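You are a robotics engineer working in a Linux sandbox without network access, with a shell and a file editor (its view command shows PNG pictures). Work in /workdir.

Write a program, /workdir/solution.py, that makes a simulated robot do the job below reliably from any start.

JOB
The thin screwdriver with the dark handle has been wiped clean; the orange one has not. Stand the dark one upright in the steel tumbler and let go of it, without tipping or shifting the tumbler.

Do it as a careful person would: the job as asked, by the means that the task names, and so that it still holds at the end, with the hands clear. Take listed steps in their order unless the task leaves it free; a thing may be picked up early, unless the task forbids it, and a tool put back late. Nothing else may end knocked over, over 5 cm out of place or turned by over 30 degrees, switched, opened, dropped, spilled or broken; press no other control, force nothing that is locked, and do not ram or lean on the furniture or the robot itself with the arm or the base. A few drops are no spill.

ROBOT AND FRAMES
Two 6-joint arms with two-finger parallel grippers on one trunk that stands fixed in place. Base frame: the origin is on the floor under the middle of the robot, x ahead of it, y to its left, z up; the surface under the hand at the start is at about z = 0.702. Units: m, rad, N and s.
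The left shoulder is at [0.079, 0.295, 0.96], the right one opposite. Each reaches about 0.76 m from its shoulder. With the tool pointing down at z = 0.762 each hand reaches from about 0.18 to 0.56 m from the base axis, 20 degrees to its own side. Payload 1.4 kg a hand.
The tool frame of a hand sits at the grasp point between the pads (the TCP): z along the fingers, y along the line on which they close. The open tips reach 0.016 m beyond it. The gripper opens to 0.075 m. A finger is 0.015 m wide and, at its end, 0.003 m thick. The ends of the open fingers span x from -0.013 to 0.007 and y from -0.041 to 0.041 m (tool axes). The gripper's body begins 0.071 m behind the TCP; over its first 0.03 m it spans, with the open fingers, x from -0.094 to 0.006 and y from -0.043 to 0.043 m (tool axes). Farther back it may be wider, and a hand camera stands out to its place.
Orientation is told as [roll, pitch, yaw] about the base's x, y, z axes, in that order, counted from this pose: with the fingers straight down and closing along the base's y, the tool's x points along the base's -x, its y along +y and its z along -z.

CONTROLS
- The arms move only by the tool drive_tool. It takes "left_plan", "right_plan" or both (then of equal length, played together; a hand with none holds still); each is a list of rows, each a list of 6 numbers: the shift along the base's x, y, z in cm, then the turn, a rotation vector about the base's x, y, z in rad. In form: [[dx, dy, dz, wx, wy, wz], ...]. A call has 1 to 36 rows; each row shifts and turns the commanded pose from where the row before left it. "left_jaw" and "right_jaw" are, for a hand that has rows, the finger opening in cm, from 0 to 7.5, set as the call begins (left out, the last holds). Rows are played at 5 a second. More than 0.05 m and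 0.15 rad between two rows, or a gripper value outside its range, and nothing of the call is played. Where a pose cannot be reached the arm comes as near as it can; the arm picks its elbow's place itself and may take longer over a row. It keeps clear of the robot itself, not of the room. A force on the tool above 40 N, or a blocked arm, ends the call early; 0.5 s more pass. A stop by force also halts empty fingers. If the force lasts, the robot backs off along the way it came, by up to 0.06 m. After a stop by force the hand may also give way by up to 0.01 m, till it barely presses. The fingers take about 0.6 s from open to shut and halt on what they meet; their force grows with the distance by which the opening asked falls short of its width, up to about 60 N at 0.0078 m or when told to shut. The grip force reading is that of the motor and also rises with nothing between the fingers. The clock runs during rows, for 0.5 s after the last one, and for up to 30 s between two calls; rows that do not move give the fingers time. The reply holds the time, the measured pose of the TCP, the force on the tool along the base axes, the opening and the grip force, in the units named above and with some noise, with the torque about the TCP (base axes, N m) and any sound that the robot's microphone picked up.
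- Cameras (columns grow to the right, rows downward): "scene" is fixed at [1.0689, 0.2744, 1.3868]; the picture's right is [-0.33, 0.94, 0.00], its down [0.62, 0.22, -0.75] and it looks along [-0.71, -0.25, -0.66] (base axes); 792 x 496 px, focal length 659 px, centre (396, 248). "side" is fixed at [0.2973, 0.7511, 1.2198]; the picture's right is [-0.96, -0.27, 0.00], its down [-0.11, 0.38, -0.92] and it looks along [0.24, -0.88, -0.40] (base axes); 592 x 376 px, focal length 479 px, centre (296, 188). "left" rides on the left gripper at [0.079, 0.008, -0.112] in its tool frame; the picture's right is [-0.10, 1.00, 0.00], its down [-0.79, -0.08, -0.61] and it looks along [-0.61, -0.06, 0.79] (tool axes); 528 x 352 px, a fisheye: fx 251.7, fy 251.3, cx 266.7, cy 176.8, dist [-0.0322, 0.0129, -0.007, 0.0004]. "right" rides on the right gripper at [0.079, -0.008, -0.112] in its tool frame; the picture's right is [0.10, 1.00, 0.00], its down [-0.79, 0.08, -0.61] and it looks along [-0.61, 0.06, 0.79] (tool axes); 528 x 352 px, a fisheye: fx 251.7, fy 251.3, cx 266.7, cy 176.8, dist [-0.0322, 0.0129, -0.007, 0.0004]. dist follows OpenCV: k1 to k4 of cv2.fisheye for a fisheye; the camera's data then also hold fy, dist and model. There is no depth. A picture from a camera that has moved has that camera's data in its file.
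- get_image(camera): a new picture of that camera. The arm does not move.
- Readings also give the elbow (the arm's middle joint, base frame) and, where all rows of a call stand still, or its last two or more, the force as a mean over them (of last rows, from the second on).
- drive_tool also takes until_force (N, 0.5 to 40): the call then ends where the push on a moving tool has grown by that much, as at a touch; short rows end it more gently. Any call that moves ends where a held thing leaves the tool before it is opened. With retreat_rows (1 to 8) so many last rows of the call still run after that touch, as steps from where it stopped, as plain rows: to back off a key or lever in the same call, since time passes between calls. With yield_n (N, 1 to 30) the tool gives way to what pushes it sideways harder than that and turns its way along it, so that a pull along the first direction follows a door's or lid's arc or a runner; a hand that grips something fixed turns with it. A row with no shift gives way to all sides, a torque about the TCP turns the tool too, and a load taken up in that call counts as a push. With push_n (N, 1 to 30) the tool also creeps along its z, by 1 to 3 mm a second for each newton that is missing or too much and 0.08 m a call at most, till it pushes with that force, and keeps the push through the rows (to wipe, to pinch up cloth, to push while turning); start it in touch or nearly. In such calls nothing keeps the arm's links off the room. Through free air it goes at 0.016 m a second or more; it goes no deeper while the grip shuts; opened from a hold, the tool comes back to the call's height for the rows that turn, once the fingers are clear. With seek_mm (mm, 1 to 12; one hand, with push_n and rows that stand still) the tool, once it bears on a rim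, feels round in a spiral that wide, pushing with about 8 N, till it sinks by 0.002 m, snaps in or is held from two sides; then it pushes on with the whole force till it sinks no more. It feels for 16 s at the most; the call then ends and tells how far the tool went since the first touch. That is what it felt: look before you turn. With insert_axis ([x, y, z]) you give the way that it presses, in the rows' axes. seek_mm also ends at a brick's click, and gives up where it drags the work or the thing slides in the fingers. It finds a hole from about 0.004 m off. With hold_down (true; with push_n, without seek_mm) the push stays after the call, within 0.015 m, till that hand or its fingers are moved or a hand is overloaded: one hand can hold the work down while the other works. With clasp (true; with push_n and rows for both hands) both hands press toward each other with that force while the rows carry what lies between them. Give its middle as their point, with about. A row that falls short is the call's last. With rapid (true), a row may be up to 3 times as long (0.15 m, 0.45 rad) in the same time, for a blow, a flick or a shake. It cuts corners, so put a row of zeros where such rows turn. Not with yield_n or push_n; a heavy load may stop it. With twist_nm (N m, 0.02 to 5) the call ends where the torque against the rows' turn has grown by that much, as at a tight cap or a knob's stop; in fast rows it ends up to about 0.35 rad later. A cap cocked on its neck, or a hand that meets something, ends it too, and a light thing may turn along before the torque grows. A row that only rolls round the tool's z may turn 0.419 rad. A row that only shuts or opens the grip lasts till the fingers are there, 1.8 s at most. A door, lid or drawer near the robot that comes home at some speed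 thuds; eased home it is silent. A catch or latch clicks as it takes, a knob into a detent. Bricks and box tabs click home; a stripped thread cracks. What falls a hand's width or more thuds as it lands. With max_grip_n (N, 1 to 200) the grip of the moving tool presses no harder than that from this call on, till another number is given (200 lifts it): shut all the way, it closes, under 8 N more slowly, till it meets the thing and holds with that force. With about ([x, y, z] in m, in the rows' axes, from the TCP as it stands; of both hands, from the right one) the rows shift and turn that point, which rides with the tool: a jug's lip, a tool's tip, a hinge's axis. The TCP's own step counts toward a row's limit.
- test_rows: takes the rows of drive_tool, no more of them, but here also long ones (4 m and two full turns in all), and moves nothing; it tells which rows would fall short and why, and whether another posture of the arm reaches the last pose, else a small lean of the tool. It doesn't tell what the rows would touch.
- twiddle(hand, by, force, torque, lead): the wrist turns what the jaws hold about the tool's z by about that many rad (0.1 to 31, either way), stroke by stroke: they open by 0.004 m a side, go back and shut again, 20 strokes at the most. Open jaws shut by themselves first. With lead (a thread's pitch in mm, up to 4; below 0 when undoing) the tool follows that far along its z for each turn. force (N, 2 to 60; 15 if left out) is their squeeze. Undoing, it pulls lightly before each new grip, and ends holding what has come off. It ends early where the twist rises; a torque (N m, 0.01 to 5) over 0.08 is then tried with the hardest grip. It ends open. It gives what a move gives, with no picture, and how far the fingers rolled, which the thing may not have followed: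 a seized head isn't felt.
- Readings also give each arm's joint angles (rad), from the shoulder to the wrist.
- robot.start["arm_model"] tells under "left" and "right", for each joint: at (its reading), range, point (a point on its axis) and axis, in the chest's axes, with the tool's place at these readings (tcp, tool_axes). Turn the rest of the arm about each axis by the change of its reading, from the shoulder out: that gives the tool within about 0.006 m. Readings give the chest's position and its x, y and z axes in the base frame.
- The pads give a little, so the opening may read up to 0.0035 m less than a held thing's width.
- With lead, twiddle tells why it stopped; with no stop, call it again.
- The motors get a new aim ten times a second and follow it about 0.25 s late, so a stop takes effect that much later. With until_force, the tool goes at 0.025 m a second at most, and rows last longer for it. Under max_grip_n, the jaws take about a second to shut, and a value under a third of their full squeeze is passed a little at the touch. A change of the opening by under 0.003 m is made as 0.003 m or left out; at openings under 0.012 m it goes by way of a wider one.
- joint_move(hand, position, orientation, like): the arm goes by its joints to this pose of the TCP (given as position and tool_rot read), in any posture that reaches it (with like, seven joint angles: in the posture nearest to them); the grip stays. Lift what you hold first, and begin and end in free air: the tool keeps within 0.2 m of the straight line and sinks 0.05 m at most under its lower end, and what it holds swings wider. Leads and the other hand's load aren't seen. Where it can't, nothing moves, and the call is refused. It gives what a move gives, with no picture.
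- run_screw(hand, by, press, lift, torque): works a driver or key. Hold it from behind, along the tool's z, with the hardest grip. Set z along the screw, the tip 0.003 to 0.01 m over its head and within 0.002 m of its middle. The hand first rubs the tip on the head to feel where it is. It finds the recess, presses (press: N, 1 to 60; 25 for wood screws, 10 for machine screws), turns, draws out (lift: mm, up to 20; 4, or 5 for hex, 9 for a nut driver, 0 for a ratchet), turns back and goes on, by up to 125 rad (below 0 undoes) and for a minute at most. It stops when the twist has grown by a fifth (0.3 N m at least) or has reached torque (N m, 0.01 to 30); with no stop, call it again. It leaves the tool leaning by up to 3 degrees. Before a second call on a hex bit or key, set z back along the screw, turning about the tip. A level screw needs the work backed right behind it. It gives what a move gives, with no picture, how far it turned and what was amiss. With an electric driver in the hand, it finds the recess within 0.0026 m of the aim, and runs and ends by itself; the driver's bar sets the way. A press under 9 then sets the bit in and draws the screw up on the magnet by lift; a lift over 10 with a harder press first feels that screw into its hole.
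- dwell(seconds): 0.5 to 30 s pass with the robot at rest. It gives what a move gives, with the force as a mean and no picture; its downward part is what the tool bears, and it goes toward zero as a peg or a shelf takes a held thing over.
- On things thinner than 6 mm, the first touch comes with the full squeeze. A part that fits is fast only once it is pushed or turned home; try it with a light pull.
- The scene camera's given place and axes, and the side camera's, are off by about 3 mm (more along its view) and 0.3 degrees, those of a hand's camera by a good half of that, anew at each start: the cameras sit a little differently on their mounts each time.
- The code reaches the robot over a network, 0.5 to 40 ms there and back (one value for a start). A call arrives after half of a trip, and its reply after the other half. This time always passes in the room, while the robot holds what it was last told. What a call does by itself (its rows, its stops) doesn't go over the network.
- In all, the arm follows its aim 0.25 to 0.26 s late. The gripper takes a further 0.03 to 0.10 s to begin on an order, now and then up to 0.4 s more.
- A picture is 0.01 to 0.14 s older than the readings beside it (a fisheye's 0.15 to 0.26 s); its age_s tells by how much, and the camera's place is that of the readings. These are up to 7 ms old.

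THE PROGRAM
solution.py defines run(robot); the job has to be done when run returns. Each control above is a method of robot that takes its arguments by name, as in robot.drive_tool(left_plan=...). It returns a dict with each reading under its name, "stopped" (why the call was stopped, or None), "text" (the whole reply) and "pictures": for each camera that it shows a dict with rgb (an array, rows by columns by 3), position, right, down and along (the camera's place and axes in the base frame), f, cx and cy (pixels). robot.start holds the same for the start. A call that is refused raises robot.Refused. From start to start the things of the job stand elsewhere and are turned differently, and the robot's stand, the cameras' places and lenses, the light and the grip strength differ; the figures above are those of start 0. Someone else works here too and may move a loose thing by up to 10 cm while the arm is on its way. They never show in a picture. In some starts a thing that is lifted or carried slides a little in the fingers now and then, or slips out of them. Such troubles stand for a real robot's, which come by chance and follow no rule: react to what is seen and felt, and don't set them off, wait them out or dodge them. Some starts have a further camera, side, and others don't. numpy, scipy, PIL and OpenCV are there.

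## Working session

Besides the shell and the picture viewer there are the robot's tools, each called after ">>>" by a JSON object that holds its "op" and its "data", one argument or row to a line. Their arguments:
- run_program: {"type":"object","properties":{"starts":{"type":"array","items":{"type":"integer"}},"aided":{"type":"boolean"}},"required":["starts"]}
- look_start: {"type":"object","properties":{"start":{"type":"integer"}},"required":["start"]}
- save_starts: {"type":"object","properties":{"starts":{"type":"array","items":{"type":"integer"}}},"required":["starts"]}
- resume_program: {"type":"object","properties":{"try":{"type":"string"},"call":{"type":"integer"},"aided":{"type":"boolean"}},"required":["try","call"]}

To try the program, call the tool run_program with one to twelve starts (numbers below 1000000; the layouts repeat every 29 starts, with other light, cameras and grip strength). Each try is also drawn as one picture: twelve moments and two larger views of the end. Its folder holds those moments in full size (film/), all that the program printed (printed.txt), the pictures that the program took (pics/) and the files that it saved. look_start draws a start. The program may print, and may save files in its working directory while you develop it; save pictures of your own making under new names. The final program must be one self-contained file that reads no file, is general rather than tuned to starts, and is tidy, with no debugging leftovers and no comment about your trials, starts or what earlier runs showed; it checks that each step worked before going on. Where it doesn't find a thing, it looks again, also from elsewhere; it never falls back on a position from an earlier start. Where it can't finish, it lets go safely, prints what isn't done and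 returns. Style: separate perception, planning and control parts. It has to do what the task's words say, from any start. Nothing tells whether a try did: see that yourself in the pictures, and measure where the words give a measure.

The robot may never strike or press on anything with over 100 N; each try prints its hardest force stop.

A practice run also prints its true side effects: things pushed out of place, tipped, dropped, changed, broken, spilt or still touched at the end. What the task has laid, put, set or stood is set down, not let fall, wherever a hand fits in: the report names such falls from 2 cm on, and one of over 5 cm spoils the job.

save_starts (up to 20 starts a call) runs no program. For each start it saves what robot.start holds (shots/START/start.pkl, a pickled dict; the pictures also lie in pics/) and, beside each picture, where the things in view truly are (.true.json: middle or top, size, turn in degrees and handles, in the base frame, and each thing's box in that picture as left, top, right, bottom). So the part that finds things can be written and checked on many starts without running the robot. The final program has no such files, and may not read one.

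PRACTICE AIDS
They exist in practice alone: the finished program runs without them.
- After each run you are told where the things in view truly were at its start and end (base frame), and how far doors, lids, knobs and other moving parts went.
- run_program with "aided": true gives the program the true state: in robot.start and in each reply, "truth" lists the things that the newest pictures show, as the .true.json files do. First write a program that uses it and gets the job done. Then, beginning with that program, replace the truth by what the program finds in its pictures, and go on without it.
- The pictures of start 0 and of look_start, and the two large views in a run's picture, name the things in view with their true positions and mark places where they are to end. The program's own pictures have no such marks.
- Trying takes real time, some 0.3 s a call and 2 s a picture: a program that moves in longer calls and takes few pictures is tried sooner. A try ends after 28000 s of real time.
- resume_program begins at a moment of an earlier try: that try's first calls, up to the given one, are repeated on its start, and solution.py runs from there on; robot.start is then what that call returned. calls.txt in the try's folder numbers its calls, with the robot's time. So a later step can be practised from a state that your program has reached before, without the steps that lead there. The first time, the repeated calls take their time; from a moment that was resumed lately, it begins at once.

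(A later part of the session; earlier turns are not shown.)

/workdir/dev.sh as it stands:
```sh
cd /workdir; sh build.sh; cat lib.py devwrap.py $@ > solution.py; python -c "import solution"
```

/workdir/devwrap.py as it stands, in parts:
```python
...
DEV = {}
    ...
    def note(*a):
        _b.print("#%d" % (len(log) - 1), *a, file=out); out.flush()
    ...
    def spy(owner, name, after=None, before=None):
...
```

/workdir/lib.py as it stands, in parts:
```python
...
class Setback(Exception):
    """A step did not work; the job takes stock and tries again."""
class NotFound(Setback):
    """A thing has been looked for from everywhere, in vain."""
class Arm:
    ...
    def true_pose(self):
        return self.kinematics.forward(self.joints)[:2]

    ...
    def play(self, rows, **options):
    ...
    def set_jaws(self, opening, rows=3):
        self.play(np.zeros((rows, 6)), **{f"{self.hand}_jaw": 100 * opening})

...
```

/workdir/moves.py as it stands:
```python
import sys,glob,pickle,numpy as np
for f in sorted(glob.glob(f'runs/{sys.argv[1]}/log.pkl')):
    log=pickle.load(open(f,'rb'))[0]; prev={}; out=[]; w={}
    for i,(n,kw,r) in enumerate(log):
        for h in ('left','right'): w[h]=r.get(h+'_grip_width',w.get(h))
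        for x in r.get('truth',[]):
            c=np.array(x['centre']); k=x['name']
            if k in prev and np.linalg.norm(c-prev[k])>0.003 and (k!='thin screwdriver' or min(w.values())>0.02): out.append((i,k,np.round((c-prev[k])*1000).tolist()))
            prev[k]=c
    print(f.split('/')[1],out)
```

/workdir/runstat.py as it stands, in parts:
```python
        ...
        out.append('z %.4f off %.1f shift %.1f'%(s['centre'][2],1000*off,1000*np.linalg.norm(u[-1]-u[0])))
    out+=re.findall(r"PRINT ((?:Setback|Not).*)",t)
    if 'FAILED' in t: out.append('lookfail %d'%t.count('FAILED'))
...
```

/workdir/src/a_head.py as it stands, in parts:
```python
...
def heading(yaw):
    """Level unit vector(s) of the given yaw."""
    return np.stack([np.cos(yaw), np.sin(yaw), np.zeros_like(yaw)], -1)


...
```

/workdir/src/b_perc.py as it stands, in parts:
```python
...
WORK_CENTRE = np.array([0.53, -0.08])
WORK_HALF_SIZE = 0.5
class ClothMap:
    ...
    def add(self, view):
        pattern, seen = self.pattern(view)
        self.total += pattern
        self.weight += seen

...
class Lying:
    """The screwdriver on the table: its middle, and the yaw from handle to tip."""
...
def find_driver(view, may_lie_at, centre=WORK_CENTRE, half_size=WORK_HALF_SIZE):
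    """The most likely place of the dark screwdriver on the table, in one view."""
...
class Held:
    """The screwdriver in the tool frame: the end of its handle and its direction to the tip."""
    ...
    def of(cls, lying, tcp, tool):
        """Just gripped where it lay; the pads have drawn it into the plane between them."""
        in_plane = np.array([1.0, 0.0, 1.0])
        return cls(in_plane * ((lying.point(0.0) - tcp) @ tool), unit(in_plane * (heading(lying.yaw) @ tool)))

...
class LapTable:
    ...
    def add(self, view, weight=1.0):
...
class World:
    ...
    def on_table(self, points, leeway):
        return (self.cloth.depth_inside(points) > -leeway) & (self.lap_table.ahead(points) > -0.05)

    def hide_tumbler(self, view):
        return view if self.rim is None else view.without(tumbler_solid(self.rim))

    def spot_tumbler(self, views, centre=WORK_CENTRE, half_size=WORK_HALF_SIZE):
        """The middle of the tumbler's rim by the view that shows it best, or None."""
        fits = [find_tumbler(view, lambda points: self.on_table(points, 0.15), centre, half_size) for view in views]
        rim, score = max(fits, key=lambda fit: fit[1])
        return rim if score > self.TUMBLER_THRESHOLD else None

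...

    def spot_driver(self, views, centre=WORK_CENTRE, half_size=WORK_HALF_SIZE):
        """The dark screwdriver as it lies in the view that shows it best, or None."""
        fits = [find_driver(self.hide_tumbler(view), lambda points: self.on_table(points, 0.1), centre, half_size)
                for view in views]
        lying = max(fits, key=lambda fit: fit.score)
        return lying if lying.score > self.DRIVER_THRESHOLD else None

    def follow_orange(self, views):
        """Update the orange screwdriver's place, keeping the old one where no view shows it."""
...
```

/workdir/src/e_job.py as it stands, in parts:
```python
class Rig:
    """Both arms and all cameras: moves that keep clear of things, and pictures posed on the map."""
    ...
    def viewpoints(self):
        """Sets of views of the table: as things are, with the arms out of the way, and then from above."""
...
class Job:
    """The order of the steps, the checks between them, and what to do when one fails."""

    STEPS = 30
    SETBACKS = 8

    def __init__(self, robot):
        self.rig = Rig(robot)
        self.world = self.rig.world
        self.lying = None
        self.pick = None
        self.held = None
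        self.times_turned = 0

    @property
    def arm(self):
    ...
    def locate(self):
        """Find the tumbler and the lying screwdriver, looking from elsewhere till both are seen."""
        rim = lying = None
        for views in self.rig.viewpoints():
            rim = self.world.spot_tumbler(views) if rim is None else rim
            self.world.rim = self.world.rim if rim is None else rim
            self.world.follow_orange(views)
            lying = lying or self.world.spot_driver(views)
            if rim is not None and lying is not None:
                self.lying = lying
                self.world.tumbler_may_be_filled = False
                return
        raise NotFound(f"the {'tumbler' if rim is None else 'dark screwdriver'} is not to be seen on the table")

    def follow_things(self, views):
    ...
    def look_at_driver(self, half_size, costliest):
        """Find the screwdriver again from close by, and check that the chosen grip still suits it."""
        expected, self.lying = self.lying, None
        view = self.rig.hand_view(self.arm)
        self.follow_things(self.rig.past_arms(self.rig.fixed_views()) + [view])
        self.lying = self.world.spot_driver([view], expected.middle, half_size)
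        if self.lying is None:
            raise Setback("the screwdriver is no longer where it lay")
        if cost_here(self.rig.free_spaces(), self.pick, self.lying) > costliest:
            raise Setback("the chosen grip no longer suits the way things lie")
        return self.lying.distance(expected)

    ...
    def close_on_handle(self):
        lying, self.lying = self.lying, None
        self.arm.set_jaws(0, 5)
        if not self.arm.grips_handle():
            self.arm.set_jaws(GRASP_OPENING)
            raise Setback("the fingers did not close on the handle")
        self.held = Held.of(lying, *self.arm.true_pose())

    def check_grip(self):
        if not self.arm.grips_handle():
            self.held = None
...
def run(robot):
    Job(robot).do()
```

```bash
cd /workdir
cat > ed.py <<'E'
def edit(f,*pairs):
    f='/workdir/src/'+f; s=open(f).read()
    for a,b in pairs:
        assert s.count(a)==1,(f,a,s.count(a))
        s=s.replace(a,b)
    open(f,'w').write(s)
E
sed -i "s/for x in r.get('truth',\[\]):/for x in [x for x in r.get('truth',[]) if 'screwdriver' in x['name'] or 'tumbler' in x['name']]:/; s/,out)$/,out[:6])/" moves.py
python - <<'E'
from ed import edit
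edit('b_perc.py',
('''    def spot_driver(self, views, centre=WORK_CENTRE, half_size=WORK_HALF_SIZE):
        """The dark screwdriver as it lies in the view that shows it best, or None."""
        fits = [find_driver(self.hide_tumbler(view), lambda points: self.on_table(points, 0.1), centre, half_size)
                for view in views]
        lying''','''    def spot_driver(self, views, centre=WORK_CENTRE, half_size=WORK_HALF_SIZE, not_at=()):
        """The dark screwdriver as it lies in the view that shows it best, or None."""
        def may_lie_at(points):
            return np.all([self.on_table(points, 0.1)]
                          + [np.linalg.norm(points - place, axis=-1) > 0.03 for place in not_at], 0)

        fits = [find_driver(self.hide_tumbler(view), may_lie_at, centre, half_size) for view in views]
        lying'''))
edit('e_job.py',
('''        rim = lying = None
        for views in self.rig.viewpoints():
            rim = self.world.spot_tumbler(views) if rim is None else rim
            self.world.rim = self.world.rim if rim is None else rim
            self.world.follow_orange(views)
            lying = lying or self.world.spot_driver(views)
            if rim is not None and lying is not None:
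                self.lying = lying
                self.world.tumbler_may_be_filled = False
                return
        raise NotFound(f"the {'tumbler' if rim is None else 'dark screwdriver'} is not to be seen on the table")
''','''        world, tumbler_seen, sightings = self.world, False, []
        for views in self.rig.viewpoints():
            if not tumbler_seen and (rim := world.spot_tumbler(views)) is not None:
                world.rim, tumbler_seen = rim, True
            world.follow_orange(views)
            if lying := world.spot_driver(views, not_at=self.ruled_out):
                sightings.append(lying)
            if tumbler_seen and any(lying.score > self.SURE_SCORE for lying in sightings):
                break
        if not tumbler_seen or not sightings:
            raise NotFound(f"the {'dark screwdriver' if tumbler_seen else 'tumbler'} is not to be seen on the table")
        self.lying = max(sightings, key=lambda lying: lying.score)
'''),
('''    SETBACKS = 8
''','''    SETBACKS = 8
    SURE_SCORE = 0.7
'''),
('''        self.times_turned = 0
''','''        self.times_turned = 0
        self.ruled_out = []
'''),
('''        if self.lying is None:
            raise Setback("the screwdriver is no longer where it lay")''','''        if self.lying is None:
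            if expected.score < self.SURE_SCORE:
                self.ruled_out.append(expected.middle)
            raise Setback("the screwdriver is not where it was seen")'''),
('''        self.held = Held.of(lying, *self.arm.true_pose())
''','''        self.held = Held.of(lying, *self.arm.true_pose())
        self.world.tumbler_may_be_filled = False
        self.ruled_out.clear()
'''))
E
cat > inj.py <<'E'

def _inject(spy, S, note, G):
    import os, re
    n = int(re.findall(r"\d+", os.getcwd())[-1]) if re.findall(r"\d+", os.getcwd()) else 0
    robot = S["robot"]
    seed = int(abs(robot.start["pictures"]["scene"]["position"][0]) * 1e6) + 7
    rnd = np.random.default_rng(seed)
    mode = MODES[seed % len(MODES)]
    note("INJECT", mode, os.getcwd())
    done = set()
    def once(key):
        if key in done: return False
        done.add(key); note("INJECTING", key); return True
    def off(lo=0.04): return rnd.uniform(lo, 0.1) * heading(rnd.uniform(0, 6.28))
    def drop(arm):
        arm.set_jaws(0.03, 3); arm.set_jaws(0, 3)
    def loosen(arm, by):
        w = arm.opening
        arm.set_jaws(w + by, 1); arm.set_jaws(0, 3)
    if "driver" in mode:
        def f(r, self):
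            if once("driver"): self.lying = Lying(self.lying.middle + off(), self.lying.yaw + rnd.uniform(-.5, .5), 0.9)
        spy(Job, "locate", f)
    if "late" in mode:
        def f(r, self, *a):
            if once("late"): self.lying = Lying(self.lying.middle + off(), self.lying.yaw + rnd.uniform(-.3, .3), 0.9)
        spy(Job, "look_at_driver", f)
    if "blind" in mode:
        def f(r, self, half, *a):
            if half < 0.2 and once("blind"): self.lying = Lying(self.lying.middle + 0.45 * off(), self.lying.yaw, 0.9)
        spy(Job, "look_at_driver", f)
    if "tumblerA" in mode:
        def f(self, *a):
            if once("tumblerA"): self.world.rim = self.world.rim + off()
        spy(Job, "look_at_tumbler", None, f)
    if "tumblerB" in mode:
        def f(r, self, *a):
            if once("tumblerB"): self.world.rim = self.world.rim + off(0.01)
        spy(Job, "look_at_hold", lambda r, self, *a: S.update(k=S.get("k", 0) + 1) or (S["k"] == 2 and f(r, self)))
    if "dropA" in mode:
        spy(Job, "look_at_hold", lambda r, self, *a: once("dropA") and drop(self.arm))
    if "dropB" in mode:
        spy(Job, "look_at_tumbler", lambda r, self, *a: once("dropB") and drop(self.arm))
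    if "dropC" in mode:
        spy(Job, "set_in", None, lambda self, *a: once("dropC") and drop(self.arm))
    if "swing" in mode:
        def f(r, self, *a):
            if once("swing"):
                arm = self.arm
                arm.play(np.zeros((2, 6)), **{arm.hand + "_jaw": 0.0, "max_grip_n": float(GRIP[seed % len(GRIP)])})
                arm.play([[0, 0, .5, 0, 0, 0], [0, 0, -.5, 0, 0, 0]] * 2 + [[0] * 6])
                arm.play(np.zeros((5, 6)), **{arm.hand + "_jaw": 0.0, "max_grip_n": 200.0})
        spy(Job, "look_at_hold", f)
    if "lost" in mode:
        old = Rig.viewpoints
        def vp(self):
            for i, v in enumerate(old(self)):
                if i >= 2 or "lost" in done: yield v
            done.add("lost")
        Rig.viewpoints = vp
DEV["inject"] = _inject
GRIP = [1, 1.5, 2]
E
sed -i 's/    S = {}/    S = {"robot": robot}/' devwrap.py
cat > m1.py <<'E'
MODES = ["driver dropA", "late dropB", "tumblerA dropC", "blind tumblerB", "swing driver", "lost swing", "dropB tumblerB"]
DEV["noside"] = True
E
python - <<'E'
s=open('/workdir/runstat.py').read()
s=s.replace("out+=re.findall(r\"PRINT ((?:Setback|Not).*)\",t)","out+=[x[:60] for x in re.findall(r\"(?:PRINT Setback: |PRINT |INJECTING )((?!Done).*)\",t)]")
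open('/workdir/runstat.py','w').write(s)
E
sh dev.sh inj.py m1.py; python moves.py '01[34]_*' | grep -v '\[\]'
```

```text
(no output)
```

>>> {"op": "run_program", "data": {
  "starts": [3015,3016,3017,3018,3019,3020,3021,3022,3023,3024,3025,3026],
  "aided": true
}}

```text
start 3015: the program ran to its end; ended at 182 s after 119 calls; force stops 0; side effects: none; picture: runs/015_start3015/film.png
truly, at the start (base frame, m): thin screwdriver middle [0.278, -0.268, 0.709], turned 65.0 degrees; steel tumbler middle [0.46, -0.196, 0.752], turned -64.0 degrees; short screwdriver middle [0.421, 0.011, 0.711], turned -135.0 degrees; large screwdriver middle [0.676, -0.372, 0.955], turned 51.0 degrees
truly, at the end (base frame, m): thin screwdriver middle [0.45, -0.216, 0.779], turned 55.0 degrees; steel tumbler middle [0.46, -0.196, 0.752], turned -64.0 degrees; large screwdriver middle [0.676, -0.372, 0.955], turned 51.0 degrees; folded quilt middle [0.195, -0.759, 0.797], its own corners [[-0.12, -0.725, 0.789], [-0.119, -0.727, 0.805], [0.226, -1.074, 0.801], [0.225, -1.074, 0.789]], 50% lying open; folded bedspread middle [0.193, -0.756, 0.769], turned -135.0 degrees; folded blanket middle [0.19, -0.742, 0.728], turned -135.0 degrees; tape roll middle [0.698, -0.513, 0.966], turned -135.0 degrees
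Setback: no hand can take the screwdriver where it lies.

start 3016: the program ran to its end; ended at 791 s after 307 calls; force stops 0; side effects: none; picture: runs/015_start3016/film.png
truly, at the start (base frame, m): thin screwdriver middle [0.535, 0.166, 0.709], turned 41.0 degrees; steel tumbler middle [0.74, 0.034, 0.752], turned 122.0 degrees
truly, at the end (base frame, m): thin screwdriver middle [0.74, 0.221, 0.718], turned 96.0 degrees; steel tumbler middle [0.74, 0.034, 0.752], turned 122.0 degrees; folded quilt middle [0.265, -0.759, 0.797], its own corners [[-0.05, -0.725, 0.789], [-0.048, -0.727, 0.805], [0.296, -1.074, 0.801], [0.296, -1.074, 0.789]], 50% lying open; folded bedspread middle [0.264, -0.756, 0.769], turned -135.0 degrees; folded blanket middle [0.261, -0.742, 0.728], turned -135.0 degrees
Setback: the left hand felt nothing where it should touch down.
Setback: the screwdriver has slipped out of the fingers.
Setback: the screwdriver is not where it was seen.
Setback: the screwdriver is not where it was seen.
Setback: the screwdriver is not where it was seen.
Setback: the screwdriver is not where it was seen.
Setback: the dark screwdriver is not to be seen on the table.
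Not done: the dark screwdriver is not seen standing in the tumbler.

start 3017: the program ran to its end; ended at 196 s after 137 calls; force stops 0; side effects: none; picture: runs/015_start3017/film.png
truly, at the start (base frame, m): thin screwdriver middle [0.566, -0.183, 0.709], turned -160.0 degrees; steel tumbler middle [0.658, -0.003, 0.752], turned 24.0 degrees; short screwdriver middle [0.53, 0.049, 0.711], turned -135.0 degrees; large screwdriver middle [0.747, -0.372, 0.955], turned 51.0 degrees
truly, at the end (base frame, m): thin screwdriver middle [0.655, -0.027, 0.778], turned 57.0 degrees; steel tumbler middle [0.658, -0.003, 0.752], turned 24.0 degrees; folded quilt middle [0.265, -0.759, 0.797], its own corners [[-0.05, -0.725, 0.789], [-0.048, -0.727, 0.805], [0.296, -1.074, 0.801], [0.296, -1.074, 0.789]], 50% lying open; folded bedspread middle [0.264, -0.756, 0.769], turned -135.0 degrees; folded blanket middle [0.261, -0.742, 0.728], turned -135.0 degrees
Setback: the tumbler has been moved.

start 3018: the program ran to its end; ended at 418 s after 171 calls; force stops 0; side effects: none; picture: runs/015_start3018/film.png
truly, at the start (base frame, m): thin screwdriver middle [0.322, -0.133, 0.709], turned 99.0 degrees; steel tumbler middle [0.64, -0.023, 0.752], turned 166.0 degrees; short screwdriver middle [0.463, -0.018, 0.711], turned -135.0 degrees; large screwdriver middle [0.747, -0.372, 0.955], turned 51.0 degrees
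truly, at the end (base frame, m): thin screwdriver middle [0.597, -0.067, 0.709], turned 130.0 degrees; steel tumbler middle [0.64, -0.023, 0.752], turned 166.0 degrees; folded quilt middle [0.265, -0.759, 0.797], its own corners [[-0.05, -0.725, 0.789], [-0.048, -0.727, 0.805], [0.296, -1.074, 0.801], [0.296, -1.074, 0.789]], 50% lying open; folded bedspread middle [0.264, -0.756, 0.769], turned -135.0 degrees; folded blanket middle [0.261, -0.742, 0.728], turned -135.0 degrees; large screwdriver middle [0.747, -0.372, 0.955], turned 51.0 degrees
Setback: the right hand felt nothing where it should touch down.
Setback: the screwdriver has slipped out of the fingers.
Setback: no hand can take the screwdriver where it lies.
Setback: no hand can take the screwdriver where it lies.
Setback: no hand can take the screwdriver where it lies.
Setback: no hand can take the screwdriver where it lies.
Setback: no hand can take the screwdriver where it lies.
Setback: no hand can take the screwdriver where it lies.
Not done: the dark screwdriver is not seen standing in the tumbler.

start 3019: the program ran to its end; ended at 264 s after 85 calls; force stops 0; side effects: black screwdriver was dropped, not set down; picture: runs/015_start3019/film.png
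truly, at the start (base frame, m): thin screwdriver middle [0.545, -0.042, 0.709], turned -27.0 degrees; steel tumbler middle [0.662, -0.014, 0.752], turned 162.0 degrees; short screwdriver middle [0.61, 0.059, 0.711], turned -135.0 degrees
truly, at the end (base frame, m): thin screwdriver middle [0.585, -0.021, 0.709], turned -130.0 degrees; steel tumbler middle [0.662, -0.014, 0.752], turned 163.0 degrees; folded quilt middle [0.336, -0.759, 0.797], its own corners [[0.021, -0.725, 0.789], [0.023, -0.727, 0.805], [0.367, -1.074, 0.801], [0.367, -1.074, 0.789]], 50% lying open; folded bedspread middle [0.335, -0.756, 0.769], turned -135.0 degrees; folded blanket middle [0.332, -0.742, 0.728], turned -135.0 degrees
Setback: the screwdriver has slipped out of the fingers.
Setback: no hand can take the screwdriver where it lies.
Setback: no hand can take the screwdriver where it lies.
Setback: no hand can take the screwdriver where it lies.
Setback: no hand can take the screwdriver where it lies.
Setback: no hand can take the screwdriver where it lies.
Setback: no hand can take the screwdriver where it lies.
Setback: no hand can take the screwdriver where it lies.
Not done: the dark screwdriver is not seen standing in the tumbler.

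start 3020: the program ran to its end; ended at 259 s after 166 calls; force stops 0; side effects: none; picture: runs/015_start3020/film.png
truly, at the start (base frame, m): thin screwdriver middle [0.599, -0.203, 0.709], turned -32.0 degrees; steel tumbler middle [0.732, 0.036, 0.752], turned -44.0 degrees; folded quilt middle [0.23, -0.794, 0.797], its own corners [[-0.085, -0.76, 0.789], [-0.083, -0.763, 0.805], [0.261, -1.109, 0.801], [0.261, -1.109, 0.789]], 50% lying open; folded bedspread middle [0.229, -0.792, 0.769], turned -135.0 degrees; folded blanket middle [0.226, -0.777, 0.728], turned -135.0 degrees; large screwdriver middle [0.711, -0.407, 0.955], turned 51.0 degrees
truly, at the end (base frame, m): thin screwdriver middle [0.729, 0.013, 0.778], turned 52.0 degrees; steel tumbler middle [0.732, 0.036, 0.752], turned -44.0 degrees; large screwdriver middle [0.711, -0.407, 0.955], turned 51.0 degrees; folded quilt middle [0.23, -0.794, 0.797], its own corners [[-0.085, -0.76, 0.789], [-0.083, -0.763, 0.805], [0.261, -1.109, 0.801], [0.261, -1.109, 0.789]], 50% lying open; folded bedspread middle [0.229, -0.792, 0.769], turned -135.0 degrees
Setback: the chosen grip no longer suits the way things lie.
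Setback: the screwdriver has slipped out of the fingers.

start 3021: the program ran to its end; ended at 237 s after 159 calls; force stops 0; side effects: none; picture: runs/015_start3021/film.png
truly, at the start (base frame, m): thin screwdriver middle [0.338, -0.178, 0.709], turned 133.0 degrees; steel tumbler middle [0.561, -0.08, 0.752], turned 48.0 degrees; short screwdriver middle [0.495, 0.085, 0.711], turned -135.0 degrees; large screwdriver middle [0.711, -0.336, 0.955], turned 51.0 degrees
truly, at the end (base frame, m): thin screwdriver middle [0.541, -0.069, 0.779], turned -20.0 degrees; steel tumbler middle [0.561, -0.081, 0.752], turned 48.0 degrees; folded quilt middle [0.23, -0.723, 0.797], its own corners [[-0.085, -0.69, 0.789], [-0.083, -0.692, 0.805], [0.261, -1.038, 0.801], [0.261, -1.039, 0.789]], 50% lying open; folded bedspread middle [0.229, -0.721, 0.769], turned -135.0 degrees; folded blanket middle [0.226, -0.706, 0.728], turned -135.0 degrees; large screwdriver middle [0.711, -0.336, 0.955], turned 51.0 degrees
Setback: the screwdriver has slipped out of the fingers.

start 3022: the program ran to its end; ended at 188 s after 134 calls; force stops 0; side effects: none; picture: runs/015_start3022/film.png
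truly, at the start (base frame, m): thin screwdriver middle [0.509, -0.087, 0.709], turned 95.0 degrees; steel tumbler middle [0.619, 0.103, 0.752], turned -143.0 degrees; short screwdriver middle [0.484, 0.074, 0.711], turned -135.0 degrees; large screwdriver middle [0.711, -0.336, 0.955], turned 51.0 degrees
truly, at the end (base frame, m): thin screwdriver middle [0.617, 0.079, 0.778], turned 77.0 degrees; steel tumbler middle [0.619, 0.103, 0.752], turned -143.0 degrees; folded quilt middle [0.23, -0.723, 0.797], its own corners [[-0.085, -0.69, 0.789], [-0.083, -0.692, 0.805], [0.261, -1.038, 0.801], [0.261, -1.039, 0.789]], 50% lying open; folded bedspread middle [0.229, -0.721, 0.769], turned -135.0 degrees; folded blanket middle [0.226, -0.706, 0.728], turned -135.0 degrees; large screwdriver middle [0.711, -0.336, 0.955], turned 51.0 degrees

start 3023: the program ran to its end; ended at 254 s after 175 calls; force stops 1, the hardest at 40 N; side effects: none; picture: runs/015_start3023/film.png
truly, at the start (base frame, m): thin screwdriver middle [0.447, -0.29, 0.709], turned 36.0 degrees; steel tumbler middle [0.664, -0.012, 0.752], turned 15.0 degrees; short screwdriver middle [0.519, -0.033, 0.711], turned -135.0 degrees
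truly, at the end (base frame, m): thin screwdriver middle [0.657, -0.035, 0.778], turned 62.0 degrees; steel tumbler middle [0.664, -0.012, 0.752], turned 15.0 degrees; folded quilt middle [0.298, -0.793, 0.797], its own corners [[-0.017, -0.76, 0.789], [-0.014, -0.765, 0.805], [0.332, -1.108, 0.801], [0.331, -1.109, 0.789]], 51% lying open; folded bedspread middle [0.296, -0.792, 0.769], turned -135.0 degrees
Setback: the right hand met something on its way down.
Setback: the right arm was stopped: stopped in row 3 (right hand): the force on the tool passed its limit at 40 N (the readings are from after the stop); the commanded pose is now the measured one.
Setback: the tumbler has been moved.

start 3024: the program ran to its end; ended at 143 s after 90 calls; force stops 0; side effects: none; picture: runs/015_start3024/film.png
truly, at the start (base frame, m): thin screwdriver middle [0.475, 0.081, 0.709], turned -114.0 degrees; steel tumbler middle [0.8, 0.12, 0.752], turned -59.0 degrees; short screwdriver middle [0.639, 0.228, 0.711], turned -135.0 degrees
truly, at the end (base frame, m): thin screwdriver middle [0.783, 0.104, 0.779], turned 26.0 degrees; steel tumbler middle [0.8, 0.12, 0.752], turned -59.0 degrees; folded quilt middle [0.265, -0.688, 0.797], its own corners [[-0.05, -0.654, 0.789], [-0.048, -0.657, 0.805], [0.296, -1.003, 0.801], [0.296, -1.003, 0.789]], 50% lying open; folded bedspread middle [0.264, -0.686, 0.769], turned -135.0 degrees; folded blanket middle [0.261, -0.671, 0.728], turned -135.0 degrees

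start 3025: the program ran to its end; ended at 246 s after 163 calls; force stops 0; side effects: none; picture: runs/015_start3025/film.png
truly, at the start (base frame, m): thin screwdriver middle [0.415, -0.297, 0.709], turned 83.0 degrees; steel tumbler middle [0.602, -0.02, 0.752], turned -145.0 degrees; short screwdriver middle [0.473, -0.008, 0.711], turned -135.0 degrees; large screwdriver middle [0.711, -0.407, 0.955], turned 51.0 degrees
truly, at the end (base frame, m): thin screwdriver middle [0.599, -0.045, 0.779], turned 75.0 degrees; steel tumbler middle [0.602, -0.02, 0.752], turned -145.0 degrees; large screwdriver middle [0.711, -0.407, 0.955], turned 51.0 degrees; folded quilt middle [0.23, -0.794, 0.797], its own corners [[-0.085, -0.76, 0.789], [-0.083, -0.763, 0.805], [0.261, -1.109, 0.801], [0.261, -1.109, 0.789]], 50% lying open; folded bedspread middle [0.229, -0.792, 0.769], turned -135.0 degrees
Setback: the chosen grip no longer suits the way things lie.
Setback: the screwdriver has slipped out of the fingers.

start 3026: the program ran to its end; ended at 325 s after 226 calls; force stops 0; side effects: none; picture: runs/015_start3026/film.png
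truly, at the start (base frame, m): thin screwdriver middle [0.599, -0.051, 0.709], turned -25.0 degrees; steel tumbler middle [0.712, 0.053, 0.752], turned 141.0 degrees
truly, at the end (base frame, m): thin screwdriver middle [0.705, 0.029, 0.78], turned 69.0 degrees; steel tumbler middle [0.712, 0.053, 0.752], turned 141.0 degrees; folded quilt middle [0.301, -0.794, 0.797], its own corners [[-0.014, -0.76, 0.789], [-0.013, -0.763, 0.805], [0.332, -1.109, 0.801], [0.331, -1.109, 0.789]], 50% lying open; folded bedspread middle [0.299, -0.792, 0.769], turned -135.0 degrees
Setback: there is no clear way for the right arm.
Setback: the screwdriver has slipped out of the fingers.
```

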